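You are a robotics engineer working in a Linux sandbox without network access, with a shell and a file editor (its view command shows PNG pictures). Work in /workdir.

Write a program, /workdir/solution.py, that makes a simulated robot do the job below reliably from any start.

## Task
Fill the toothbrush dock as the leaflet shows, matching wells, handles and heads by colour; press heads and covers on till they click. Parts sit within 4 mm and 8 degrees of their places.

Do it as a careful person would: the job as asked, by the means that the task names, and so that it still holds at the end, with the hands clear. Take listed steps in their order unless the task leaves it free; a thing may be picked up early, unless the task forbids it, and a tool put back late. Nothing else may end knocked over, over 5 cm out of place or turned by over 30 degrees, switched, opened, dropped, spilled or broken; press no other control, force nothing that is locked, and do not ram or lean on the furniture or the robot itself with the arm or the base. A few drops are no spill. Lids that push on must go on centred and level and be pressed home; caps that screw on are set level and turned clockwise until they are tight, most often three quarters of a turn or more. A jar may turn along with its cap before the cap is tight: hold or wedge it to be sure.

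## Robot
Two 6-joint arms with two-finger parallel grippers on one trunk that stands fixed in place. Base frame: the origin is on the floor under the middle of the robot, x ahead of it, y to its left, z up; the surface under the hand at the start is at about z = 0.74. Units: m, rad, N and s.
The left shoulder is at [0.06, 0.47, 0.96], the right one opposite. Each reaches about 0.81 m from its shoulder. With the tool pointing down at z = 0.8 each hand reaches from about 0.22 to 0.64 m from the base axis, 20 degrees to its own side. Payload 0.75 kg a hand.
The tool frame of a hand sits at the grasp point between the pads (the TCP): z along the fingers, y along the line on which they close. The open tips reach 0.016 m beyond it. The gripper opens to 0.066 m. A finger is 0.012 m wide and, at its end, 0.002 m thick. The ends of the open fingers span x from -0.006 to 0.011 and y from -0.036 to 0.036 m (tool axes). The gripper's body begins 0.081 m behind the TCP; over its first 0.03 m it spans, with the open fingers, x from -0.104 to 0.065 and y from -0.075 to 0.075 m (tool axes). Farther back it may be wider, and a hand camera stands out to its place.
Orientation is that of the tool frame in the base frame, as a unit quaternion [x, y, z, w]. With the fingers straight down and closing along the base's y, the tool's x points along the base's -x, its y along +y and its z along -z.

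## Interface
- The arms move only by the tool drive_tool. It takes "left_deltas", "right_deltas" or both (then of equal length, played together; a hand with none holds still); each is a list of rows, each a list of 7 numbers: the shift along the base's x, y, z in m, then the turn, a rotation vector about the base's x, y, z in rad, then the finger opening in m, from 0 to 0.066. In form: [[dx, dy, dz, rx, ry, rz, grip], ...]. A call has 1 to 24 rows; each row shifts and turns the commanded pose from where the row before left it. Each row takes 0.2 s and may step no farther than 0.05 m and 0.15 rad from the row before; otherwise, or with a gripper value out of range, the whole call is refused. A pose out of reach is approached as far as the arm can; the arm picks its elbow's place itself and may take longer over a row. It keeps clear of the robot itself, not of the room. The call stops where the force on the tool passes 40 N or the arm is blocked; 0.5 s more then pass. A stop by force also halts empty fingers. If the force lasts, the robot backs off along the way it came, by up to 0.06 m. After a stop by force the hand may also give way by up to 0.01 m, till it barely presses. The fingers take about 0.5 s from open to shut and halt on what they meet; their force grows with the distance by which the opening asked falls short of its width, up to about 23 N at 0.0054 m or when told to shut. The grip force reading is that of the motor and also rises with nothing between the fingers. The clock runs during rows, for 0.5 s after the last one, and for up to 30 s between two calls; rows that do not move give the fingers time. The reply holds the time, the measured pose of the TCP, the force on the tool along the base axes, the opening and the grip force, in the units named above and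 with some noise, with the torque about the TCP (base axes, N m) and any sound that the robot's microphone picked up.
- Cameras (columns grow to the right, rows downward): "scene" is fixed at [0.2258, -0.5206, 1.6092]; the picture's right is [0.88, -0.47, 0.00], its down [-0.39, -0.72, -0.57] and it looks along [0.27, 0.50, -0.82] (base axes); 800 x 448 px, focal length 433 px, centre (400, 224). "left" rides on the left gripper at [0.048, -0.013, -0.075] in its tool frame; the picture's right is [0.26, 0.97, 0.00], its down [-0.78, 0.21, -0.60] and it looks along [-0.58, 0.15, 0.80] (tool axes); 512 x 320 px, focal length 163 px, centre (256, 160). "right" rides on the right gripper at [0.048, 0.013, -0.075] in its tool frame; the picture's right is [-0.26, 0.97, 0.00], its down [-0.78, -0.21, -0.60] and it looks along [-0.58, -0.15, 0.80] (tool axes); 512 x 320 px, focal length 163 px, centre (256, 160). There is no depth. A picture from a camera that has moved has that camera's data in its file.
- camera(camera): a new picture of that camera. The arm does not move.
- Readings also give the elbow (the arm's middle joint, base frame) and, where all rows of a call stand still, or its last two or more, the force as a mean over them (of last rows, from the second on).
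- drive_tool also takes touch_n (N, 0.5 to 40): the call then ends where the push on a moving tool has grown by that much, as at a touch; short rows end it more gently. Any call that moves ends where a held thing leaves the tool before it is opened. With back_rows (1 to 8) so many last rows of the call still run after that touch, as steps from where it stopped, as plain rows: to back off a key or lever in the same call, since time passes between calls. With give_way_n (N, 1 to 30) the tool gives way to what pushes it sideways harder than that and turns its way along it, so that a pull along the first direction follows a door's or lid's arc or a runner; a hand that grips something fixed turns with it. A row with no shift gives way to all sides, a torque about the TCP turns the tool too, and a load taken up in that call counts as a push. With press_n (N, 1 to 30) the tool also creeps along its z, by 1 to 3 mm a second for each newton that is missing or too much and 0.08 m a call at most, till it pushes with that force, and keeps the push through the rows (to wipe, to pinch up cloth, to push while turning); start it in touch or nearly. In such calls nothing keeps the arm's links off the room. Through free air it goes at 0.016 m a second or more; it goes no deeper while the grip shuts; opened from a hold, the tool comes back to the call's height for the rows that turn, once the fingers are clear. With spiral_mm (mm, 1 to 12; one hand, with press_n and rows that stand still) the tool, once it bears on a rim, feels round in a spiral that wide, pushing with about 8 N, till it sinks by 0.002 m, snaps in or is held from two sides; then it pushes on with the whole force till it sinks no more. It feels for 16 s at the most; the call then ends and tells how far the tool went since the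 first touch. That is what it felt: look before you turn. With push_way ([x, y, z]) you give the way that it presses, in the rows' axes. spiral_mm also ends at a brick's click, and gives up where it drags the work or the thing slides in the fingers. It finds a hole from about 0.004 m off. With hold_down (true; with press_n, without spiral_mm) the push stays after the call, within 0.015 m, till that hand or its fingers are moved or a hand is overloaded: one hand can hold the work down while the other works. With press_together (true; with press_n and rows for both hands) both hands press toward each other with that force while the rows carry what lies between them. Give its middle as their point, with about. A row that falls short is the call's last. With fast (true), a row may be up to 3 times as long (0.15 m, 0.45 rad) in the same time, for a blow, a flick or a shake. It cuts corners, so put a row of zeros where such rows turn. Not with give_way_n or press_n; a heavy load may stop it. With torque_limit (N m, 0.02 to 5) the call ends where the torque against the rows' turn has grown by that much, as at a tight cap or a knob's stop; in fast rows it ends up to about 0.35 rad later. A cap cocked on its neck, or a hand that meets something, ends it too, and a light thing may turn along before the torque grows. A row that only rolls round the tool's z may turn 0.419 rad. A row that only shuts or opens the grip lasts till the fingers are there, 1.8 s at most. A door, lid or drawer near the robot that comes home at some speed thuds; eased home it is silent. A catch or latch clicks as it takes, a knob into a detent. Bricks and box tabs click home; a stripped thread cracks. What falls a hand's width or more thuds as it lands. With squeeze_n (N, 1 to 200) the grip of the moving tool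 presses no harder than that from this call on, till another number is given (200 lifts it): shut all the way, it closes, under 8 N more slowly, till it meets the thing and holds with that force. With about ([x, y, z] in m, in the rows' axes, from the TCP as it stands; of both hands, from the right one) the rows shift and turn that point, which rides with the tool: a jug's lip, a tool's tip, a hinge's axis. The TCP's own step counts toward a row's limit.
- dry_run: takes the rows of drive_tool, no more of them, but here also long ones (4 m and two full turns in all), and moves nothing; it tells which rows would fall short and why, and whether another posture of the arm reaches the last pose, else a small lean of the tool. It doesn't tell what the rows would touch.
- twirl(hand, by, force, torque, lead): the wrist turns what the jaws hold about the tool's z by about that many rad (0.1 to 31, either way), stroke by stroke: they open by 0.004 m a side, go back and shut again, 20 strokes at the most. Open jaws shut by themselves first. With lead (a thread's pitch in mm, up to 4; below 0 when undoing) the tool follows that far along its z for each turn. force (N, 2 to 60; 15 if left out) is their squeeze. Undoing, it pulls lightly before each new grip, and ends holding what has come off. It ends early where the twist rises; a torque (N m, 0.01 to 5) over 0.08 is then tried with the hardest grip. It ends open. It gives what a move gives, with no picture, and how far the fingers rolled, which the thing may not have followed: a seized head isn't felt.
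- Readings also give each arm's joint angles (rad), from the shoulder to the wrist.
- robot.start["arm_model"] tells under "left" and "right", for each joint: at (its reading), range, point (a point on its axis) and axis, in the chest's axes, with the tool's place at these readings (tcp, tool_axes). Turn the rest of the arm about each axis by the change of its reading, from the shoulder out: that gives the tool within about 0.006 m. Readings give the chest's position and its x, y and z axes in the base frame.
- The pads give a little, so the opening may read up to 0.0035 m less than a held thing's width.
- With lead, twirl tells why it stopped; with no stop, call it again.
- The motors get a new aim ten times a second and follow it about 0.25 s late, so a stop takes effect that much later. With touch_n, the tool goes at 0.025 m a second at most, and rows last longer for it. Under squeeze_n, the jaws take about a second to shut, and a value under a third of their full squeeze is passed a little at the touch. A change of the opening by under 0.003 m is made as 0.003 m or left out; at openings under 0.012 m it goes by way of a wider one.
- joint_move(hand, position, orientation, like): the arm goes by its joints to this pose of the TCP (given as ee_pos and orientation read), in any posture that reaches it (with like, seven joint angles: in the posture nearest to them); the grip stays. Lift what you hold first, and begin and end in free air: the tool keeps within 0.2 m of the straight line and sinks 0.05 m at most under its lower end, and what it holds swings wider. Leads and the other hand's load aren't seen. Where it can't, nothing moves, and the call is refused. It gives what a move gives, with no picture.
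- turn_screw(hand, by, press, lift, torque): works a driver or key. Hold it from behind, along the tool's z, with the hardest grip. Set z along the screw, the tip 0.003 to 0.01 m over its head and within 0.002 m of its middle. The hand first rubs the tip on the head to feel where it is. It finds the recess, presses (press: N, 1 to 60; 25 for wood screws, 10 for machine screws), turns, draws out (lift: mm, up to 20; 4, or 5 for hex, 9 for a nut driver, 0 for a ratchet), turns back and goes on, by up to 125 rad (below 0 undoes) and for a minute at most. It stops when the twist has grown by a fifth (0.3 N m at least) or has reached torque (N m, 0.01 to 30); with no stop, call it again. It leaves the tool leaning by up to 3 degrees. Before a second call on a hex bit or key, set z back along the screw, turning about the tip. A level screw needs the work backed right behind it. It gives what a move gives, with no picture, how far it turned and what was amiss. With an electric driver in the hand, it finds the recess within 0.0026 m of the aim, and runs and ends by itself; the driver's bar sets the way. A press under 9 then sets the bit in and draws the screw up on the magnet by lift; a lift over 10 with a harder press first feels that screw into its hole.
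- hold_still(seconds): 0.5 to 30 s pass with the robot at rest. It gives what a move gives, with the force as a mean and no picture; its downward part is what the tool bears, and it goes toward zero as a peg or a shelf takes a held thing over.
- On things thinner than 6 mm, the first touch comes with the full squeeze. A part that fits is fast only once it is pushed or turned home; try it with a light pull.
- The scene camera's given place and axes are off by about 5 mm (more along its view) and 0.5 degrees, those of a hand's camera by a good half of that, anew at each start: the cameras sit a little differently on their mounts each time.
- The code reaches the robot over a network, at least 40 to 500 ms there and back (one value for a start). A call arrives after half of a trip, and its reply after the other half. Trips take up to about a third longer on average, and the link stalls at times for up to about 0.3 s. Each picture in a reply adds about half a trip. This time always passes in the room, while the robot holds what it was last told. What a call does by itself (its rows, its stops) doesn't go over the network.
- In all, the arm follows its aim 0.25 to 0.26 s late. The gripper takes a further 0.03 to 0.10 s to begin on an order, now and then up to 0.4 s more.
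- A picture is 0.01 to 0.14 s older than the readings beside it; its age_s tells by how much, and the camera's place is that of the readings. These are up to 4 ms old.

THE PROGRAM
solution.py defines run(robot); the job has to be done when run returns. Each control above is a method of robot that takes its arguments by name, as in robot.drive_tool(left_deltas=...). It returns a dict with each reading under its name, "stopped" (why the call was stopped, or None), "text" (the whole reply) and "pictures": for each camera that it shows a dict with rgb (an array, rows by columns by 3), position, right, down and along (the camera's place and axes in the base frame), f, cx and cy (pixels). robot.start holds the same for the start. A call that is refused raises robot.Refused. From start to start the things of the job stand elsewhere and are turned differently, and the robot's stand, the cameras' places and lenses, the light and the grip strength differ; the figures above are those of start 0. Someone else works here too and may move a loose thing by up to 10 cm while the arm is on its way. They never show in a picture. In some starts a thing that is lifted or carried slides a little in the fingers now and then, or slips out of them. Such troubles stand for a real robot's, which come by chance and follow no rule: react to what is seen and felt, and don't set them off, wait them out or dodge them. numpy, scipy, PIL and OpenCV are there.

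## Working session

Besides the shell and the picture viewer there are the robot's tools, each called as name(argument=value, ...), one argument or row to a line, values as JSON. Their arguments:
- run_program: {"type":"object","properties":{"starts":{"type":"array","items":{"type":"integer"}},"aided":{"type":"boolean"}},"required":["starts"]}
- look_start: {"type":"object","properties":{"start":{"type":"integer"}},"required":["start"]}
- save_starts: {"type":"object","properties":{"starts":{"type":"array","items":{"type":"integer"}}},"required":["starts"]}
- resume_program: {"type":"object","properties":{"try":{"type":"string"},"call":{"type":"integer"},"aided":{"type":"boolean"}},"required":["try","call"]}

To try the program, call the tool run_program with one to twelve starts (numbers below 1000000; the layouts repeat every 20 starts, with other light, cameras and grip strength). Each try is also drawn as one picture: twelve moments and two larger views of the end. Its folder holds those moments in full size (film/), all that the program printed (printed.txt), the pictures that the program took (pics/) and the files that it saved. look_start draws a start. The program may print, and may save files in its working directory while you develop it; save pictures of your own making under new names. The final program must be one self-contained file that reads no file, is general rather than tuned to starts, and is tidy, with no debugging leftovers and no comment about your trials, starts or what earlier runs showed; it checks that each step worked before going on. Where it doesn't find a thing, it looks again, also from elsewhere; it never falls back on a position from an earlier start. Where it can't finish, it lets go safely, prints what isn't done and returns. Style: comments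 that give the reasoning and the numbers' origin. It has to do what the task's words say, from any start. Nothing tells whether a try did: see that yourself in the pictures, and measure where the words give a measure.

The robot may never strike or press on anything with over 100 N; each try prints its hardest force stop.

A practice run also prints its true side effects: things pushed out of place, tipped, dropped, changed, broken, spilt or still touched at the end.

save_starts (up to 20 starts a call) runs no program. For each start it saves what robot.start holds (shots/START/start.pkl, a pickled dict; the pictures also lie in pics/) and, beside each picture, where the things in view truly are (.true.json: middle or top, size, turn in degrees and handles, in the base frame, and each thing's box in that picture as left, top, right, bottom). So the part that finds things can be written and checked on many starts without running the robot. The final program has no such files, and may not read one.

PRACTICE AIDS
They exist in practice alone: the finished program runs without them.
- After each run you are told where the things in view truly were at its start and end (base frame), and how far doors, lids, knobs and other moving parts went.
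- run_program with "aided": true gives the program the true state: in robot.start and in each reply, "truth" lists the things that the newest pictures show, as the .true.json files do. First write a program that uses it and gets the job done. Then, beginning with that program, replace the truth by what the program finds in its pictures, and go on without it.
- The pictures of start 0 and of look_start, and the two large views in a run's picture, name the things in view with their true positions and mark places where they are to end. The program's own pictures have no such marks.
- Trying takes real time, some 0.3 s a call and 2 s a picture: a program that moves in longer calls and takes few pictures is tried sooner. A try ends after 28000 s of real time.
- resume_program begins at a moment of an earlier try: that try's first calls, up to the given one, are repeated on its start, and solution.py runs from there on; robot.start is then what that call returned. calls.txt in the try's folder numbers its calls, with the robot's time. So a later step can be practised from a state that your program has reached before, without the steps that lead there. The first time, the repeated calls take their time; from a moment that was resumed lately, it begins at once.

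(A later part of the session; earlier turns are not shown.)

```bash
cd /workdir; cat src/d_search.py src/e_motion.py
```

```text
# ---------------------------------------------------------------- finding the things

# The part of the table that the hands can reach, as a grid of cells: rows along x, columns along y.
CELL = 3 * MM
CORNER = np.array([0.24, -0.66])
GRID = (184, 440)
CELLS = CORNER + CELL * np.moveaxis(np.indices(GRID), 0, -1)
DOCK_DOUBT = [0.03, 0.03, 0, 0, 0, 0.2]


def rectify(view, image, height):
    """The picture laid out on the grid at a height; black where the camera does not look."""
    plane = np.array([[0, CELL, CORNER[0]], [CELL, 0, CORNER[1]], [0, 0, height]])
    plane[:, 2] -= view.position
    mapping = np.array([[view.focal, 0, view.centre[0]], [0, view.focal, view.centre[1]], [0, 0, 1]]) @ view.axes.T @ plane
    flat = cv2.warpPerspective(image, mapping, GRID[::-1], flags=cv2.INTER_LINEAR | cv2.WARP_INVERSE_MAP)
    flat[np.add.outer(mapping[2, 1] * np.arange(GRID[0]), mapping[2, 0] * np.arange(GRID[1])) < 0.02 - mapping[2, 2]] = 0
    return flat


def sample(grid, points):
    """Values of a grid at points (x, y)."""
    return ndimage.map_coordinates(grid, np.moveaxis((points - CORNER) / CELL, -1, 0), order=1)


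def shifted_grid(grid, shift):
    """Each cell gets the value that lies `shift` (x, y) from it."""
    move = np.array([[1, 0, -shift[1] / CELL], [0, 1, -shift[0] / CELL]])
    return cv2.warpAffine(grid, move, GRID[::-1])


def peak(grid):
    cell = np.unravel_index(grid.argmax(), GRID)
    return grid[cell], CELLS[cell]


def find_rings(view):
    """The row of coloured rings in one view: its strength, and for each ring seen its colour and middle. The view may
    be some degrees off, so each ring may lie 9 mm from its place in the row."""
    shades = tones(rectify(view, view.image, TABLE + BOXES["dock"][2]))
    radius = CELL * np.hypot(*(np.indices((23, 23)) - 11))
    band, hole, beyond = (np.abs(radius - middle * MM) < half * MM for middle, half in ((20, 3), (0, 11), (30, 3)))
    kernel = band / band.sum() - hole / hole.sum() - beyond / beyond.sum()
    rings = np.array([cv2.filter2D(LOOKS[colour](*shades), -1, kernel) for colour in COLOURS])
    loose = cv2.dilate(np.maximum(rings.max(0), 0), np.ones((5, 5)))
    rows = []
    for heading in np.arange(0, 180, 4) * DEG:
        slots = np.outer(WELLS[:4] - WELLS[:4].mean(), [np.cos(heading), np.sin(heading)])
        strength, middle = peak(sum(shifted_grid(loose, slot) for slot in slots))
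        rows.append((strength, middle + slots))
    strength, slots = max(rows, key=lambda row: row[0])
    found = {}
    for slot in slots:
        near = np.linalg.norm(CELLS - slot, axis=2) < 12 * MM
        (value, middle), colour = max(((peak(ring * near), colour) for ring, colour in zip(rings, COLOURS)),
                                      key=lambda option: option[0][0])
        if value > 0.35:
            found[colour] = middle
    return strength, found


def find_dock(model, views):
    """Finds the dock by its rings, and by their middles takes the coarse errors out of the arms and cameras."""
    for view in views:
        model.aim(view)
    rows = sorted(((*find_rings(view), view) for view in views), key=lambda row: -row[0])
    whole = [rings for _, rings, _ in rows if len(rings) == 4]
    if not whole:
        return None
    # The leaflet shows rings too, but only the dock's lie at the same place in all views.
    middles = np.array([np.mean(list(rings.values()), 0) for rings in whole])
    best = (np.linalg.norm(middles[:, None] - middles, axis=2) < 0.06).sum(1).argmax()
    colours, spots = list(whole[best]), list(whole[best].values())
    rows = [(view, rings) for _, rings, view in rows
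            if len(rings) >= 2 and all(np.linalg.norm(rings[c] - whole[best][c]) < 0.08 for c in rings)]
    way, height = unit(spots[3] - spots[0]), TABLE + BOXES["dock"][2]
    dock = Thing("dock", tuple(colours), [*(middles[best] - way * WELLS[:4].mean()), TABLE],
                 about(2, np.arctan2(way[1], way[0])))
    model.add(dock, DOCK_DOUBT)
    measured = []
    for view, rings in rows:
        pixels = view.project(np.array([[*middle, height] for middle in rings.values()]))[0]
        local = [[WELLS[colours.index(colour)], 0, BOXES["dock"][2]] for colour in rings]
        measured.append((view, Edges(owner=np.full(pixels.size, len(model.things) - 1), local=np.repeat(local, 2, 0),
                                     normals=np.tile(np.eye(2), (len(pixels), 1)), distance=pixels.ravel(),
                                     group=np.arange(pixels.size))))
    start, change = model.snapshot(), np.zeros(len(model.cov))
    for reach in (80, 40, 20, 10, 8, 8):
        for _, edges in measured:
            edges.reach = np.full(len(edges.owner), reach)
        change, cov = model.solve(measured, start, change)
    model.cov = cov
    # The dock's grey body runs on for 100 mm beyond the rings at the pump's end, and for 35 mm at the other.
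    centre = dock.position + dock.axes[:, 0] * WELLS[:4].mean()
    beyond = np.array([[along, across, 0] for along in (135, 150, 165) for across in (-28, 28)]) * MM @ dock.axes.T
    longer = 0
    for view in views:
        model.aim(view)
        grey = LOOKS["grey"](*tones(rectify(view, view.image, height)))
        longer += sample(grey, (centre + beyond)[:, :2]).sum() - sample(grey, (centre - beyond)[:, :2]).sum()
    if longer < 0:
        model.remove(dock)
        dock = Thing("dock", dock.colour[::-1], 2 * centre - dock.position, dock.axes @ about(2, np.pi))
        model.add(dock, DOCK_DOUBT)
    return dock


# Heights at which the table is sliced, up to the top of a covered brush in the dock.
SLICE = 6 * MM
LEVELS = TABLE + SLICE * np.arange(0.5, 30)
SPACE = np.float32([np.dstack([CELLS, np.full(GRID, height)]) for height in LEVELS])
# What each part shows along its axis: (look, heights in mm).
MARKS = {"handle": [("own", (8, 24, 40, 56, 72, 88, 104))], "head": [("own", (3, 9, 15, 21, 27, 33))],
         "cover": [("clear", (14, 23, 32, 41, 50, 59, 69, 79)), ("bright", (4,))],
         "pump": [("red", (25, 33, 110, 120)), ("white", (60, 80))]}
LYING_DOUBT = np.r_[[5 * MM] * 3, [0.08] * 3]
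STANDING_DOUBT = np.r_[5 * MM, 5 * MM, 0.7 * MM, 0.01, 0.01, 0]


def ground(model, point):
    """The height of what a part stands on at this place."""
    for thing in model.things:
        if thing.kind in BOXES and (np.abs((point - thing.position) @ thing.axes)[:2] < thing.solid.half[:2]).all():
            return TABLE + BOXES[thing.kind][2] - WELL_DEPTH * (thing.kind == "dock")
    return TABLE


def cell_of(points):
    return np.roll((points - SPACE[0, 0, 0]) / [CELL, CELL, SLICE], 1, -1)


def silhouette(view, thing):
    mask = np.zeros(view.rgb.shape[:2], np.uint8)
    pixels, seen = view.project(thing.position + thing.solid.corners @ thing.axes.T, border=-2000)
    if seen.any():
        cv2.fillConvexPoly(mask, cv2.convexHull(pixels[seen].round().astype(np.int32)), 1)
    return mask


class Search:
    """Finds things in a set of views. A point in space belongs to a thing if all the views that show it see the thing's
    look there. Pixels of the robot and of things already known have no vote; near pixels count for more."""

    def __init__(self, model, views):
        self.model, self.views, self.rng = model, views, np.random.default_rng(0)
        self.shades = [tones(view.image) for view in views]
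        self.weights = []
        for view, shades in zip(views, self.shades):
            model.aim(view)
            pixels = np.moveaxis(np.indices(view.rgb.shape[:2])[::-1], 0, -1)
            rays = unit(np.dstack([(pixels - view.centre) / view.focal, np.ones(view.rgb.shape[:2])]) @ view.axes.T)
            pixel_size = (view.position[2] - TABLE) / np.maximum(-rays[..., 2], 0.2) / view.focal
            robot = cv2.dilate(LOOKS["black"](*shades), np.ones((3, 3)))
            self.weights.append(((1 - robot) * np.minimum(2 * MM / pixel_size, 1) ** 2).astype(np.float32))

    def match(self, look, view, shades):
        match = LOOKS[look](*shades)
        if look == "clear":
            boards = sum(silhouette(view, thing) for thing in self.model.things if thing.kind == "board")
            on_wood = cv2.erode(np.zeros(match.shape, np.uint8) + boards, np.ones((3, 3))) > 0
            match = np.where(on_wood, step(0.33 - np.abs(shades[1] - shades[0]), 0.04), match)
        return match

    def votes(self, look, levels=LEVELS):
        """The share of views that see this look, for each cell at each level."""
        total = np.zeros((len(levels), *GRID, 2), np.float32)
        for view, shades, weight in zip(self.views, self.shades, self.weights):
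            self.model.aim(view)
            known = sum(silhouette(view, thing) for thing in self.model.things if thing.kind != "board" and not thing.hand)
            weight = weight * (cv2.dilate(np.zeros(weight.shape, np.uint8) + known, np.ones((3, 3))) == 0)
            both = np.dstack([weight * self.match(look, view, shades), weight]).astype(np.float32)
            for layer, height in zip(total, levels):
                layer += rectify(view, both, height)
        return total[..., 0] / (total[..., 1] + 0.5)

    def confirm(self, options, doubt):
        """Fits each guess to the outlines, and keeps the one with most support if that is enough."""
        model, best = self.model, None
        errors, cov, before = model.errors, model.cov.copy(), model.snapshot()
        points = options[0].position + options[0].solid.corners @ options[0].axes.T
        worth = [weight[tuple(pixels[seen].astype(int).T[::-1])].sum()
                 for view, weight in zip(self.views, self.weights) for pixels, seen in [view.project(points)]]
        views = [self.views[index] for index in np.argsort(worth)[-8:]]
        for thing in options:
            model.add(thing, doubt)
            fits, due = model.update(views, (6, 3, 2), only=[thing])[thing]
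            dbg('   ', thing, thing.position * 1e3, thing.axes[:, 2], fits, due)  #dev
            if fits > max(0.3 * due, 15) and (best is None or fits > best[0]):
                best = fits, thing, model.snapshot(), model.cov.copy()
            model.remove(thing)
            model.restore(before, np.zeros(len(cov)))
            model.cov = cov.copy()
        if best:
            model.add(best[1], doubt)
            model.cov = best[3]
            model.restore(best[2], np.zeros(len(model.cov)))

    def follow_dock(self, dock, load):
        """Finds the known dock at a new place by the colours round its wells, and moves what it holds along."""
        radius = CELL * np.hypot(*(np.indices((23, 23)) - 11))
        band, beyond = (np.abs(radius - middle * MM) < 3 * MM for middle in (20, 30))
        things, self.model.things = self.model.things, []
        votes = [self.votes(colour, [TABLE + BOXES["dock"][2]])[0] for colour in dock.colour]
        self.model.things = things
        rings = [cv2.filter2D(grid, -1, band / band.sum() - beyond / beyond.sum()) for grid in votes]
        (strength, middle), axes = max(
            ((peak(sum(shifted_grid(ring, well * axes[:2, 0]) for ring, well in zip(rings, WELLS))), axes)
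             for axes in about(2, np.arange(0, 360, 2) * DEG)), key=lambda guess: guess[0][0])
        dbg('dock again', strength, middle)  #dev
        if strength < 0.8:
            raise Trouble("the dock is not in sight")
        origin, turned = dock.position, axes @ dock.axes.T
        for thing in [dock, *load]:
            thing.position, thing.axes = [*middle, TABLE] + turned @ (thing.position - origin), turned @ thing.axes
            self.model.loosen(thing, [5 * MM, 5 * MM, 0, 0, 0, 0.03])

    def find_boards(self):
        wood = self.votes("wood", [TABLE + BOXES["board"][2]])[0]
        offsets, guesses = CELL * np.moveaxis(np.indices((91, 91)) - 45, 0, -1), []
        for heading in np.arange(0, 180, 4) * DEG:
            beyond = (np.abs(offsets @ about(2, heading)[:2, :2]) - np.array(BOXES["board"][:2]) / 2).max(2)
            inside, border = beyond < 0, np.abs(beyond - 10 * MM) < 6 * MM
            guesses.append((cv2.filter2D(wood, -1, inside / inside.sum() - border / border.sum()), heading))
        for _ in range(2 - sum(thing.kind == "board" for thing in self.model.things)):
            free = np.ones(GRID)
            for thing in self.model.things:
                free *= thing.kind != "board" or np.linalg.norm(CELLS - thing.position[:2], axis=2) > 0.15
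            (score, middle), heading = max(((peak(grid * free), heading) for grid, heading in guesses),
                                           key=lambda guess: guess[0][0])
            dbg('board', score)  #dev
            if score < 0.3 or not self.confirm([Thing("board", None, [*middle, TABLE], about(2, heading))],
                                               [8 * MM, 8 * MM, 0, 0, 0, 0.06]):
                return

    def guess(self, shape, marks):
        """Lays a part's marks through the strongest votes in all directions, then improves the best ones at random.
        Gives the strength, foot and direction of the best."""
        def score(feet, ways):
            values = [ndimage.map_coordinates(grid, cell_of(feet[:, None] + heights[:, None] * ways[:, None]).T, order=1)
                      for grid, heights in marks]
            lowest = np.minimum(feet[:, 2], feet[:, 2] + shape.length * ways[:, 2])
            sunk = np.maximum(TABLE + shape.radius * np.hypot(*ways[:, :2].T) - lowest - 4 * MM, 0)
            return np.sqrt(np.concatenate(values)).mean(0) ** 2 + 0.05 * (ways[:, 2] > 0.99) - 20 * sunk

        grid, heights = marks[0]
        seeds = np.nonzero(grid == ndimage.maximum_filter(grid, (3, 5, 5)))
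        seeds = SPACE[seeds][np.argsort(-grid[seeds])[:16]]
        ways = unit(np.vstack([UP, self.rng.normal(size=(400, 3)) * [1, 1, 0.4]]))
        feet = (seeds[:, None, None] - heights[:, None, None] * ways).reshape(-1, 3)
        ways = np.tile(ways, (len(seeds) * len(heights), 1))
        for spread in np.array([4, 3, 2, 2, 1, 0]) * MM:
            best = np.argsort(-score(feet, ways))[:10].repeat(60)
            tops = feet[best] + shape.length * ways[best] + self.rng.normal(size=(600, 3)) * spread
            feet = feet[best] + self.rng.normal(size=(600, 3)) * spread
            ways = unit(tops - feet)
        return score(feet[:1], ways[:1])[0], feet[0], ways[0]

    def find_part(self, kind, colour):
        shape = Thing(kind, colour, np.zeros(3), EYE)
        blur = 0.4 * shape.radius / np.array([SLICE, CELL, CELL])
        marks = [(ndimage.gaussian_filter(self.votes(colour if look == "own" else look), blur, mode="constant"),
                  np.array(heights) * MM) for look, heights in MARKS[kind]]
        grid, heights = marks[0]
        for _ in range(3):
            strength, foot, way = self.guess(shape, marks)
            dbg(shape, 'strength %.2f' % strength, foot * 1e3, way)  #dev
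            if strength < 0.2:
                break
            # The votes may mistake one end for the other; the outlines decide. What is nearly upright stands.
            ends = [(foot, way), (foot + (heights[0] + heights[-1]) * way, -way)]
            if abs(way[2]) > 0.93:
                middle = foot + heights.mean() * way
                ends = [(np.r_[middle[:2], ground(self.model, middle)], UP)]
            found = self.confirm([Thing(kind, colour, foot, frame_along(way)) for foot, way in ends],
                                 LYING_DOUBT if len(ends) > 1 else STANDING_DOUBT)
            if found:
                return found
            along = np.clip((SPACE - foot) @ way, 0, shape.length)
            grid *= np.linalg.norm(SPACE - foot - along[..., None] * way, axis=3) > shape.radius
        return None
# ---------------------------------------------------------------- moving the arms

# Each joint sags by SAG times the torque of a kilogram at the elbow, at the wrist and in the hand (rad per kg m), and
# friction stops it short of its command by PLAY and a share of that sag. Fitted to commands and readings; what is left
# is random, about 0.003 rad a joint or 1 mm at the tool.
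SAG = np.array([[0, 0, 0], [15, 8, 28], [0, 24, 12], [0, 0, 77], [0, 0, 36], [0, 0, 0]]) * 1e-3
PLAY = np.array([5.2, 2.8, 6.3, 3.7, 3.7, 5.3]) * 1e-3
PLAY_SHARE = np.array([0, 0.51, 0.23, 0.1, 0.1, 0])
# The joints' stiffness (N m per rad), from the force readings while pressing on the table.
STIFFNESS = np.array([85, 240, 215, 50, 100, 50])
# drive_tool's limits, less a tenth.
ROWS, ROW_SHIFT, ROW_TURN = 24, 0.045, 0.135
WRIST_BAND = 0.17


def sag(hand, q):
    _, axes, points, ways = chain(hand, q)
    masses = np.array([points[2], points[3], points[3] + 0.1 * axes[:, 2]])
    return np.einsum("jmk,jk,jm->j", np.cross(masses - points[:, None], -UP), ways, SAG)


def play(hand, q):
    return PLAY + PLAY_SHARE * np.abs(sag(hand, q))


class Rig:
    """The two arms. Poses are given as the joint readings wanted; drive_tool's rows add to the last command, so the
    command is tracked here, as joint angles too."""

    def __init__(self, robot):
        self.robot = robot
        self.joints, self.widths, self.command, self.grey = {}, {}, {}, {}
        self.grip = dict.fromkeys(SIDE, OPEN)
        self.adrift = set(SIDE)
        self.clicks = 0
        self.trim = {hand: np.zeros(6) for hand in SIDE}
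        self.offset = {hand: np.zeros(3) for hand in SIDE}
        self.note(robot.start)

    def note(self, reply):
        self.reply = reply
        self.clicks += any(sound in str(reply.get("heard")) for sound in ("snap", "click"))
        for hand in SIDE:
            axes = Rotation.from_quat(reply[hand + "_orientation"]).as_matrix()
            self.joints[hand] = refine_joints(hand, np.delete(reply[hand + "_joint angles"], 2),
                                              reply[hand + "_ee_pos"] + self.offset[hand], axes, (0.001, 0.2 * MM, 0.0015))
            self.widths[hand] = reply[hand + "_width"]

    def look(self, *cameras):
        """New views. A hand's picture tells its pose more finely than the readings, whose offset is learnt here."""
        pictures = {camera: self.robot.camera(camera=camera)["pictures"][camera] for camera in cameras}
        for hand in set(cameras) & set(SIDE):
            (position, axes), (offset, mount) = given_pose(pictures[hand]), camera_mount(hand)
            axes = axes @ mount.T
            position = position - axes @ offset
            self.joints[hand] = refine_joints(hand, self.joints[hand], position, axes, (0.01, 0.05 * MM, 1e-4))
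            self.offset[hand] += 0.3 * (position - self.reply[hand + "_ee_pos"] - self.offset[hand])
        views = [View(camera, pictures[camera], self.joints, self.widths, self.grey.get(camera)) for camera in cameras]
        self.grey.update({view.camera: view.grey for view in views})
        return views

    def rest(self, hand, q):
        """The command that holds the arm at q with no help from friction, so that it does not creep."""
        return q - sag(hand, q) - self.trim[hand]

    def anchor(self, hand, q):
        """Goes to q by joint_move, which also sets the command anew."""
        command = self.rest(hand, q)
        position, axes = chain(hand, command)[:2]
        self.accept(hand, command, self.robot.joint_move(
            hand=hand, position=position.tolist(), orientation=Rotation.from_matrix(axes).as_quat().tolist(),
            like=np.insert(command, 2, 0).tolist()))
        self.adrift.discard(hand)

    def accept(self, hand, command, reply):
        """Notes a move's reply. A move that was cut short leaves the command about where the tool is."""
        self.note(reply)
        self.command[hand] = command
        if reply["stopped"] or "out of reach" in reply["text"]:
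            self.command[hand] = self.joints[hand]
            self.adrift.add(hand)
            raise Trouble(f"the {hand} arm fell short: {reply['stopped'] or 'out of reach'}")

    def send(self, hand, commands):
        """Plays joint commands, one a row, with more rows between those that lie too far apart."""
        commands = [q for leg in zip([self.command[hand], *commands], commands) for q in self.rows_between(hand, *leg, 1)]
        for first in range(0, len(commands), ROWS):
            batch = commands[first:first + ROWS]
            positions, axes = chain(hand, np.array([self.command[hand], *batch]))[:2]
            rows = np.c_[np.diff(positions, axis=0), turn_vector(axes[1:] @ np.swapaxes(axes[:-1], 1, 2)),
                         np.full(len(batch), self.grip[hand])]
            self.accept(hand, batch[-1], self.robot.drive_tool(**{hand + "_deltas": rows.tolist()}))

    def rows_between(self, hand, start, end, pace):
        """Joint angles on the straight way in joint space, at most `pace` times a full row apart."""
        positions, axes = chain(hand, np.linspace(start, end, 9))[:2]
        turns = turn_vector(axes[1:] @ np.swapaxes(axes[:-1], 1, 2))
        need = max(np.linalg.norm(np.diff(positions, axis=0), axis=1).max() / ROW_SHIFT,
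                   np.linalg.norm(turns, axis=1).max() / ROW_TURN, np.abs(end - start).max() / 8 / 0.2)
        return list(np.linspace(start, end, int(8 * need / pace) + 2)[1:])

    def glide(self, hand, path, pace=0.7, learn=True):
        """Follows joint waypoints. Each joint's command leads by its play, and comes back to rest at the end."""
        commands, here = [], self.joints[hand]
        for goal in path:
            lead = play(hand, goal) * np.clip((goal - here) / 0.0008, -1, 1)
            commands += [self.rest(hand, q) + lead for q in self.rows_between(hand, here, goal, pace)]
            here = goal
        # The last row is spread over four, or the arm would swing past its goal.
        last = commands.pop()
        commands += [last + share * ((commands[-1] if commands else self.command[hand]) - last) for share in (0.4, 0.12, 0, 0)]
        self.send(hand, commands + [self.rest(hand, here)])
        if learn:
            self.trim[hand] += 0.3 * np.clip(self.joints[hand] - here, -0.005, 0.005)

    def follow(self, hand, path):
        """Follows joint waypoints through free air. Rows cannot steer the wrist through its straight posture, where
        two of its axes coincide, so joint_move crosses that."""
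        stretch = []
        for start, end in zip([self.joints[hand], *path], path):
            if start[4] * end[4] < 0:
                shares = (start[4] - np.sign(start[4]) * np.array([1, -1]) * WRIST_BAND) / (start[4] - end[4])
                near, far = start + np.outer(np.clip(shares, 0, 1), end - start)
                self.glide(hand, stretch + [near])
                self.anchor(hand, far)
                stretch = []
            stretch.append(end)
        self.glide(hand, stretch)
        if np.abs(self.joints[hand] - path[-1]).max() > 0.1:
            self.adrift.add(hand)
            raise Trouble(f"the {hand} arm went astray")

    def push(self, hand, q, force):
        """Leans from the posture q on what the tool touches. The arm is several times stiffer one way than
        another, so press_n or a command straight down would push sideways about as hard as down and drag the dock;
        here each joint is led on by just the torque that this force needs."""
        command = self.rest(hand, q) + force @ jacobian(hand, q)[:3] / STIFFNESS
        self.send(hand, self.rows_between(hand, self.command[hand], command, 0.12) + [command])

    def fingers(self, hand, width):
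        self.grip[hand] = float(np.clip(width, 0, OPEN))
        self.send(hand, [self.command[hand]])
```

```bash
cd /workdir; cat src/f_planning.py
```

```text
# ---------------------------------------------------------------- planning

# A finger's cross-sections in the tool frame (mm): z, x from and to, and y from and to, counted from its pad. The
# body is a set of balls (x, y, z, radius): rail, motor, wrist, the block on the -x side and the camera on the +x side.
# Both follow the task's spans and the pictures of one hand taken by the other.
FINGER_SECTIONS = np.array([[15.7, -1.5, 9.6, 0, 2], [3, -6, 11, 0, 7.7], [-20.6, -14.5, 16, 3, 19],
                            [-54, -27, 25, 7, 35], [-81, -30, 30, 7, 40]])
BODY_BALLS = np.array([[x, y, -99, 21] for x in (-12, 12) for y in (-58, -29, 0, 29, 58)]
                      + [[0, 0, -130, 42], [0, 0, -165, 40], [0, 0, -200, 40], [-45, 0, -130, 27], [-82, -8, -102, 26],
                         [-82, 8, -102, 26], [-75, 0, -122, 28], [48, 0, -92, 22], [35, 0, -110, 22]]) * MM
ARM_RADIUS = 0.04
# Cylinders (height, radius in mm) that enclose each part.
BULK = {"handle": ((121, 14), (139, 2)), "head": ((68, 7.5),), "cover": ((84, 13),), "pump": ((126, 17),)}
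# The heads' board has a row of pegs for covers and a row of pins for heads (x, y, height and radius in mm).
PEGS = np.array([[x, y, 19, radius] for x in (-75, -25, 25, 75) for y, radius in ((32, 10), (-32, 2))]) * MM
# In passing the hand keeps this far from things, and farther from the other arm, which the robot guards itself.
MARGIN, ARM_MARGIN = 0.02, 0.05


def finger_balls():
    balls = []
    for z in (14.5, 11, 6, 0, -8, -18, -30, -45, -62):
        low, high, inner, outer = (np.interp(-z, -FINGER_SECTIONS[:, 0], column) for column in FINGER_SECTIONS.T[1:])
        radius = (outer - inner) / 2
        balls += [[x, inner + radius, z, radius] for x in np.linspace(low + radius, high - radius, 3)]
    return np.array(balls) * MM


FINGER_BALLS = finger_balls()


def arm_balls(model, hand, q, width, load=None):
    """Centres and radii of balls that enclose an arm at n postures and openings: links, fingers, body and load."""
    position, axes, points, _ = model.true_chain(hand, q)
    local = [FINGER_BALLS, FINGER_BALLS * [1, -1, 1, 1], BODY_BALLS, [[48 * MM, 13 * MM * SIDE[hand], -80 * MM, 18 * MM]]]
    if load:
        heights = np.linspace(0.5 * load.radius, load.length - 0.5 * load.radius, 9)
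        local.append(np.c_[load.position + np.outer(heights, load.axes[:, 2]), np.full(9, load.radius)])
    local = np.concatenate(local)
    centres = position[:, None] + local[:, :3] @ np.swapaxes(axes, 1, 2)
    sides = np.repeat([0.5, -0.5], len(FINGER_BALLS))
    centres[:, :len(sides)] += sides[:, None] * (np.reshape(width, (-1, 1)) * axes[:, :, 1])[:, None]
    shares = np.array([[0.7, 0.3, 0], [0.35, 0.65, 0], [0, 1, 0], [0, 0.8, 0.2], [0, 0.6, 0.4], [0, 0.4, 0.6], [0, 0.2, 0.8]])
    return np.concatenate([shares @ points[:, 1:4], centres], 1), np.r_[np.full(len(shares), ARM_RADIUS), local[:, 3]]


def strain(q):
    """How awkward a posture is: 0 if easy, infinite near a joint's end, a stretched elbow or a straight wrist."""
    room = np.concatenate([q - JOINT_LOW, JOINT_HIGH - q, q[..., 2:3] - STRAIGHT - 0.2, np.abs(q[..., 4:5]) - 0.1], -1)
    return np.where((room > 0.12).all(-1), (np.maximum(0.4 - room, 0) ** 2).sum(-1) * 12, np.inf)


class World:
    """What one arm has to keep clear of: the table, the things but those in `ignore`, what stands round the work, and
    the other arm at the postures in `others`."""

    def __init__(self, model, hand, others=(), ignore=(), extra=()):
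        self.model, self.hand = model, hand
        things = [thing for thing in (*model.things, *extra) if not thing.hand and thing not in ignore]
        self.boxes = [thing for thing in things if thing.kind in BOXES]
        rods = [[*thing.position, *thing.axes[:, 2], height * MM, radius * MM]
                for thing in things for height, radius in BULK.get(thing.kind, ())]
        rods += [[*(thing.position + thing.axes[:, :2] @ peg[:2]), *UP, *peg[2:]] for thing in things for peg in thing.pegs]
        self.rods = np.reshape(rods, (-1, 8))
        # The leaflet and other things stand behind the work, which therefore tells how far the table is free.
        corners = np.concatenate([[[0.69, 0, 0], [0.61, 1, 0]]]
                                 + [thing.position + thing.solid.corners @ thing.axes.T for thing in model.things if not thing.hand])
        self.far, self.far_aside = corners[:, 0].max(), corners[np.abs(corners[:, 1]) > 0.27, 0].max()
        load = next((thing for thing in model.things if thing.hand == OTHER[hand]), None)
        centres, radii = arm_balls(model, OTHER[hand], np.reshape(others, (-1, 6)), OPEN, load)
        large = radii > 3 * MM
        self.balls = centres[:, large].reshape(-1, 3), np.tile(radii[large], len(centres))

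    def distance(self, points):
        """From each of n points to the things; negative inside."""
        nearest = np.full(len(points), np.inf)
        for box in self.boxes:
            beyond = np.abs((points - box.position) @ box.axes - box.solid.centre) - box.solid.half
            nearest = np.minimum(nearest, np.linalg.norm(np.maximum(beyond, 0), axis=1) + np.minimum(beyond.max(1), 0))
        feet, ways, (lengths, radii) = self.rods[:, :3], self.rods[:, 3:6], self.rods[:, 6:].T
        along = points @ ways.T - (feet * ways).sum(1)
        out = np.sqrt(np.abs(spatial.distance.cdist(points, feet, "sqeuclidean") - along ** 2)) - radii
        along = np.maximum(-along, along - lengths)
        rods = np.where((along > 0) & (out > 0), np.hypot(along, out), np.maximum(along, out))
        return np.minimum(nearest, rods.min(1, initial=np.inf))

    def room(self, points):
        """From each point to the table, the robot's own deck (to x = 0.22, 0.1 m high, as dry_run tells), the leaflet
        (0.27 m high and leaning back), and a layer of 0.12 m beside the leaflet where other things may lie."""
        x, y, height = np.moveaxis(points - TABLE * UP, -1, 0)
        deck = np.maximum(x - 0.22, height - 0.1)
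        leaflet = np.maximum.reduce([self.far + 0.3 * height - x, height - 0.27, np.abs(y) - 0.33])
        beside = np.maximum.reduce([self.far_aside + 0.02 - x, height - 0.12, 0.29 - np.abs(y)])
        return np.minimum.reduce([height, deck, leaflet, beside])

    def apart(self, centres, radii):
        """From the balls of each posture to the other arm, less what its margin exceeds the usual one by."""
        centres, radii = centres[:, radii > 3 * MM], radii[radii > 3 * MM]
        gaps = spatial.distance.cdist(centres.reshape(-1, 3), self.balls[0]) - self.balls[1]
        return (gaps.min(1, initial=np.inf).reshape(centres.shape[:2]) - radii).min(1) - ARM_MARGIN + MARGIN

    def clearance(self, q, width, load=None):
        """The least gap at each of n postures; minus infinity for those out of reach."""
        gaps, width = np.full(len(q), -np.inf), np.broadcast_to(width, len(q))
        valid = np.nonzero(~np.isnan(q).any(1))[0]
        for batch in np.array_split(valid, len(valid) // 100 + 1):
            centres, radii = arm_balls(self.model, self.hand, q[batch], width[batch], load)
            gap = np.minimum(self.distance(centres.reshape(-1, 3)).reshape(centres.shape[:2]), self.room(centres)) - radii
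            gaps[batch] = np.minimum(gap.min(1), self.apart(centres, radii))
        return gaps

    def route(self, start, goal, width, load, rng):
        """Joint waypoints that keep the margin, except near the two ends, where it has to grow from what it is there;
        None if there are none. They are chosen among postures above and behind the ends and some random high ones."""
        ends = np.array([start, goal])
        spots, axes = chain(self.hand, ends)[:2]
        gaps = self.clearance(ends, width, load)

        def roomy(q):
            need = (gaps - 1.5 * MM + 0.15 * spatial.distance.cdist(chain(self.hand, q)[0], spots)).min(1)
            return self.clearance(q, width, load) >= np.minimum(need, MARGIN)

        def free(one, other):
            return roomy(np.linspace(one, other, int(np.abs(other - one) @ [50, 50, 40, 20, 20, 8]) + 2)).all()

        if free(start, goal):
            return [goal]
        nodes = []
        for q, spot, tool in zip(ends, spots, axes):
            shifts = [length * way for length in (0.04, 0.08, 0.14) for way in (UP, -tool[:, 2], UP - tool[:, 2])]
            nodes += [*solve_joints(self.hand, spot + shifts, np.tile(tool, (9, 1, 1)), q),
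                      *(q + np.outer((0.15, 0.3, 0.5), [0, -1, 0.3, 0, 0, 0]))]
            nodes += [np.r_[waist, -0.4, 1.6, q[3:]] for waist in np.linspace(start[0], goal[0], 3)]
        nodes += list(start + rng.random((30, 1)) * (goal - start) + [0, -0.4, 0, 0, 0, 0] + 0.3 * rng.normal(size=(30, 6)))
        nodes = np.array(nodes)[np.isfinite(strain(np.array(nodes)))]
        nodes = np.concatenate([ends, nodes[roomy(nodes)]])
        lengths = spatial.distance.cdist(nodes, nodes, "chebyshev") + 0.1
        checked = set()
        for _ in range(400):
            onward = csgraph.dijkstra(lengths, indices=1, return_predecessors=True)[1]
            if onward[0] < 0:
                break
            path = [0]
            while path[-1] != 1:
                path.append(onward[path[-1]])
            for one, other in zip(path, path[1:]):
                if (one, other) not in checked and not free(nodes[one], nodes[other]):
                    lengths[one, other] = lengths[other, one] = np.inf
                    break
                checked.add((one, other))
            else:
                return list(nodes[path[1:]])
        return None


# Where along its axis a part may be held (mm, the best first), and where in the tool frame its axis may lie.
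GRIP_HEIGHTS = {"handle": (85, 97, 70), "head": (15, 19), "cover": (58, 68, 46, 75, 34), "pump": (78, 88, 62, 115)}
GRIP_POINTS = np.array([[2.5, 0, 3], [3.5, 0, 8.5], [4, 0, 11.5]]) * MM
# The fingers come in with this gap on each side and leave with that one, over this way; a part is lifted this high.
TAKING_GAP, LEAVING_GAP, STAND_OFF, LIFT = 5 * MM, 2.5 * MM, 0.06, 0.045


class Hold:
    """Ways to hold a part: its foot and its axis in the tool frame, and how much each is disliked. The part's lower
    end points to the tool's +x side, where the camera sees it, or along the fingers."""

    def __init__(self, feet, ways, cost=0):
        self.feet, self.ways, self.cost = np.atleast_2d(feet), np.atleast_2d(ways), cost

    @classmethod
    def all_for(cls, kind):
        rows = [(point - height * MM * way, way, 0.1 * rank ** 2 + 0.15 * depth ** 3 + 0.5 * (slant * DEG - 0.7) ** 2)
                for rank, height in enumerate(GRIP_HEIGHTS[kind]) for depth, point in enumerate(GRIP_POINTS)
                for slant in range(20, 125, 10) for way in [-about(1, slant * DEG)[:, 2]]]
        return cls(*(np.array(column) for column in zip(*rows)))

    @classmethod
    def of(cls, part):
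        return cls(part.position, part.axes[:, 2])

    def one(self, index):
        return Hold(self.feet[index], self.ways[index])

    def heights(self):
        """Where on the part the pads are."""
        return ((GRIP_POINTS[1] - self.feet) * self.ways).sum(1)

    def widths(self, part):
        return 2 * np.interp(self.heights() - 4 * MM, part.solid.z, part.solid.r.clip(0.6 * part.radius))

    def tool_poses(self, foot, way, spins):
        """The tool poses, for each hold and each spin about the part's axis, at which the part has this pose."""
        axes = frame_along(way) @ about(2, spins) @ np.swapaxes(frame_along(self.ways), 1, 2)[:, None]
        return foot - (axes @ self.feet[:, None, :, None])[..., 0], axes

    def aligned(self, axes, foot, way):
        """The tool pose nearest to these axes at which the part has this pose."""
        axes = swing(axes @ self.ways[0], way) @ axes
        return foot - axes @ self.feet[0], axes


def stances(world, part, holds, foot, way, rise, gap, spins):
    """For each hold the best posture with the part at this pose, and its cost. The same motions serve to take a part
    and to set it down: along the fingers with them open by `gap`, and up by `rise` with them shut."""
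    positions, axes = holds.tool_poses(foot, way, np.arange(spins) * 2 * np.pi / spins)
    shape, positions, axes = positions.shape[:2], positions.reshape(-1, 3), axes.reshape(-1, 3, 3)
    widths = np.repeat(holds.widths(part), spins) + 2 * gap
    q = world.model.joints_for(world.hand, positions, axes)
    awkward, tight = strain(q), np.full(len(q), np.inf)
    for back, up in ((0, 0), (0, 1), (1, 0), (0.25, 0), (0.55, 0), (0, 0.4)):
        live = np.isfinite(awkward) & (tight > -4 * MM)
        there = world.model.joints_for(world.hand, positions[live] - back * STAND_OFF * axes[live, :, 2] + up * rise * UP,
                                       axes[live], q[live])
        awkward[live] = np.maximum(awkward[live], strain(there) + 10 * (np.abs(there - q[live]).max(1) > 0.9))
        tight[live] = np.minimum(tight[live], world.clearance(there, OPEN if back == 1 else widths[live]))
    cost = awkward + (np.maximum(8 * MM - tight, 0) / (4 * MM)) ** 2 + 0.1 * q[:, 3] ** 2 + 0.03 * q[:, 5] ** 2
    cost = np.where(np.isfinite(awkward) & (tight > -4 * MM), cost, np.inf).reshape(shape)
    # Held far from its middle, a part that is not upright would swing down between the pads.
    cost += ((np.abs(holds.heights() - part.length / 2) > 0.04) * 20 * (1 - way[2]))[:, None]
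    best = np.arange(shape[0]), cost.argmin(1)
    return cost[best], q.reshape(*shape, 6)[best]


def viewpoint(world, now, points, blinds, beside):
    """A posture from which the hand's camera sees the points well: near, clear of the balls in `blinds`, at right
    angles to the direction `beside` that they are seen from already, and not far from the posture `now`."""
    heading, tilt, sideways, distance = (grid.ravel() for grid in np.meshgrid(
        np.arange(0, 360, 15) * DEG, np.array([30, 45, 60, 75]) * DEG, np.array([-30, 0, 30]) * DEG, (0.17, 0.22, 0.28, 0.36, 0.46)))
    axes = tool_axes(heading, tilt)
    # The band of the picture that the fingers leave free is centred 7 degrees from the tool's z, toward its -x.
    sight = (axes @ about(0, sideways) @ about(1, -7 * DEG))[..., 2]
    eyes = points.mean(0) - distance[:, None] * sight
    q = world.model.joints_for(world.hand, eyes - axes @ camera_mount(world.hand)[0], axes)
    live = np.isfinite(strain(q))
    live[live] = world.clearance(q[live], OPEN) > MARGIN + 5 * MM
    if not live.any():
        return None
    q, eyes, sight, distance = q[live], eyes[live], sight[live], distance[live]
    lines = points[:, None] + np.linspace(0.022, 0.16, 24)[:, None] * unit(eyes[:, None] - points)[:, :, None]
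    lines, shape = lines.reshape(-1, 3), lines.shape[:3]
    gaps = np.minimum(world.distance(lines), (spatial.distance.cdist(lines, blinds[0][0]) - blinds[1]).min(1))
    hidden = (gaps.reshape(shape).min(2) < 4 * MM).mean(1)
    cost = (8 * distance + 4 * hidden + 2 * (unit(sight[:, :2]) @ unit(beside[:2])) ** 2 + sight[:, 2] ** 2
            + 0.5 * strain(q) + 0.3 * np.abs(q - now).max(1))
    return q[cost.argmin()]


# Heights of a part's foot over its seat (mm): the first is just clear of what it goes into or onto. The arm goes down
# from one to the next and checks that it got there, so that a part on a rim is never pushed more than 4 mm.
STAGES = {"handle": (29, 19, 2), "pump": (29, 19, 2), "head": (23, 14, 10), "cover": (82, 72, 13, 5)}
# Heights on a handle at which its head and its cover sit.
SEAT_HEIGHT = {"head": 120.7 * MM, "cover": 111.7 * MM}
# A plan that costs less than this has room everywhere and needs no awkward posture; a stop on the table costs extra.
EASY, STOP_COST = 2.5, 2
Plan = collections.namedtuple("Plan", "cost hand hold here there")


class Seat(collections.namedtuple("Seat", "kind colour carrier")):
    """The place of one part: a well of the dock, or the top of a handle."""

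    def pose(self):
        """Foot and axis of the part when it is home."""
        position, axes = self.carrier.position, self.carrier.axes
        if self.kind in SEAT_HEIGHT:
            return position + SEAT_HEIGHT[self.kind] * axes[:, 2], axes[:, 2]
        well = WELLS[self.carrier.colour.index(self.colour) if self.colour else 4]
        return position + axes @ [well, 0, BOXES["dock"][2] - WELL_DEPTH], UP

    def filling(self):
        foot, way = self.pose()
        return Thing(self.kind, self.colour, foot, frame_along(way))


class Planner:
    """Chooses the next move for one kind of part, as things stand. `whim` adds chance to the choice of hold, so that a
    move that has failed is not repeated just so."""

    def __init__(self, model, joints, kind, rng, whim):
        self.model, self.joints, self.shape = model, joints, Thing(kind, None, np.zeros(3), EYE)
        self.holds = Hold.all_for(kind)
        self.holds.cost = self.holds.cost + whim * rng.random(len(self.holds.cost))
        for part in model.things:
            if part.hand and part.kind == kind:
                self.holds = Hold(np.vstack([self.holds.feet, part.position]), np.vstack([self.holds.ways, part.axes[:, 2]]),
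                                  np.r_[self.holds.cost, EASY])
        self.taking, self.seating = functools.cache(self.taking), functools.cache(self.seating)

    def postures(self, foot, way, ignore, extra=(), rise=LIFT, gap=TAKING_GAP, spins=30):
        """For each hand the costs and postures of all holds with the part at this pose."""
        return {hand: stances(World(self.model, hand, (), ignore, extra), self.shape, self.holds, foot, way, rise, gap, spins)
                for hand in SIDE}

    def taking(self, part):
        if part.hand:
            count = len(self.holds.cost)
            return {part.hand: (np.r_[np.full(count - 1, np.inf), -EASY], [self.joints[part.hand]] * count)}
        return self.postures(part.position, part.axes[:, 2], [part])

    def seating(self, seat, filled=frozenset()):
        foot, way = seat.pose()
        # A part that is on its seat but not home is in nobody's way.
        there = [part for part in self.model.things if part.kind == seat.kind and np.linalg.norm(part.position - foot) < 0.02]
        return self.postures(foot, way, there, [other.filling() for other in filled], STAGES[seat.kind][0] * MM, LEAVING_GAP,
                             30 if filled else 90)

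    def join(self, taking, setting):
        """The best hand and hold for both ends of a move."""
        plans = []
        for hand in taking:
            costs = self.holds.cost + taking[hand][0] + setting[hand][0]
            index = costs.argmin()
            plans.append(Plan(costs[index], hand, self.holds.one(index), taking[hand][1][index], setting[hand][1][index]))
        return min(plans, key=lambda plan: plan.cost)

    def order(self, seats):
        """The seats in the order to fill them: the last is the one that is easiest to reach between all the others."""
        seats, order = list(seats), []
        while len(seats) > 1:
            last = min(seats, key=lambda seat: min((self.holds.cost + costs).min() for costs, _ in
                                                   self.seating(seat, frozenset(seats) - {seat}).values()))
            seats.remove(last)
            order.insert(0, last)
        return seats + order

    def stops(self, part, near):
        """Poses in which the part can stand or lie free on the table, the best places first."""
        spots = np.mgrid[0.33:0.57:9j, -0.42:0.42:29j, TABLE:TABLE:1j].reshape(3, -1).T
        room = World(self.model, "left", ignore=[part]).distance(spots + 0.01 * UP)
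        liking = np.minimum(room, 0.1) - 0.15 * np.abs(spots[:, 1] - near[1]) - 0.15 * np.abs(spots[:, 0] - 0.42)
        for _ in range(10):
            best = liking.argmax()
            if room[best] > 0.045:
                yield spots[best], UP
            if room[best] > part.length / 2 + 0.02:
                for way in about(2, np.arange(0, 360, 60) * DEG)[..., 0]:
                    yield spots[best] + part.radius * UP - part.length / 2 * way, way
            liking[np.linalg.norm(spots - spots[best], axis=1) < 0.07] = -np.inf

    def by_stop(self, part, seat):
        """The cost of a move to a free place on the table and one from there to the seat (if there is one yet), the
        plan of the first, and the pose at the stop. Standing is liked better than lying, for it does not roll."""
        here = self.model.pose(part, self.joints)[0]
        stops = list(self.stops(part, (here + 2 * seat.carrier.position) / 3 if seat else here))
        best = np.inf, None, None
        for count, stop in enumerate(sorted(stops[:30], key=lambda stop: -stop[1][2]) + stops[30:]):
            postures = self.postures(*stop, [part])
            plan = self.join(self.taking(part), postures)
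            cost = plan.cost + 1 - stop[1][2] + (self.join(postures, self.seating(seat)).cost if seat else 0)
            if cost < best[0]:
                best = cost, plan, stop
            if best[0] < EASY + 0.15 * count:
                break
        return best

    def next_move(self, seats, parts):
        """The part, its seat, the plan, and the stop on the table if the plan leads to one; None if there is no way."""
        best = np.inf, None
        for rank, seat in enumerate(self.order(seats)):
            plans = sorted(((self.join(self.taking(part), self.seating(seat)), part) for part in parts
                            if part.colour == seat.colour), key=lambda option: option[0].cost)
            options = [(plan.cost, (part, seat, plan, None)) for plan, part in plans]
            if plans and plans[0][0].cost > EASY + STOP_COST:
                part = min((part for _, part in plans), key=lambda part: min(costs.min() for costs, _ in self.taking(part).values()))
                cost, plan, stop = self.by_stop(part, seat)
                options.append((cost + STOP_COST, (part, seat, plan, stop)))
            for cost, move in options:
                if cost + 4 * rank < best[0]:
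                    best = cost + 4 * rank, move
            if best[0] < 4 * (rank + 1) + EASY:
                break
        return best[1]
```

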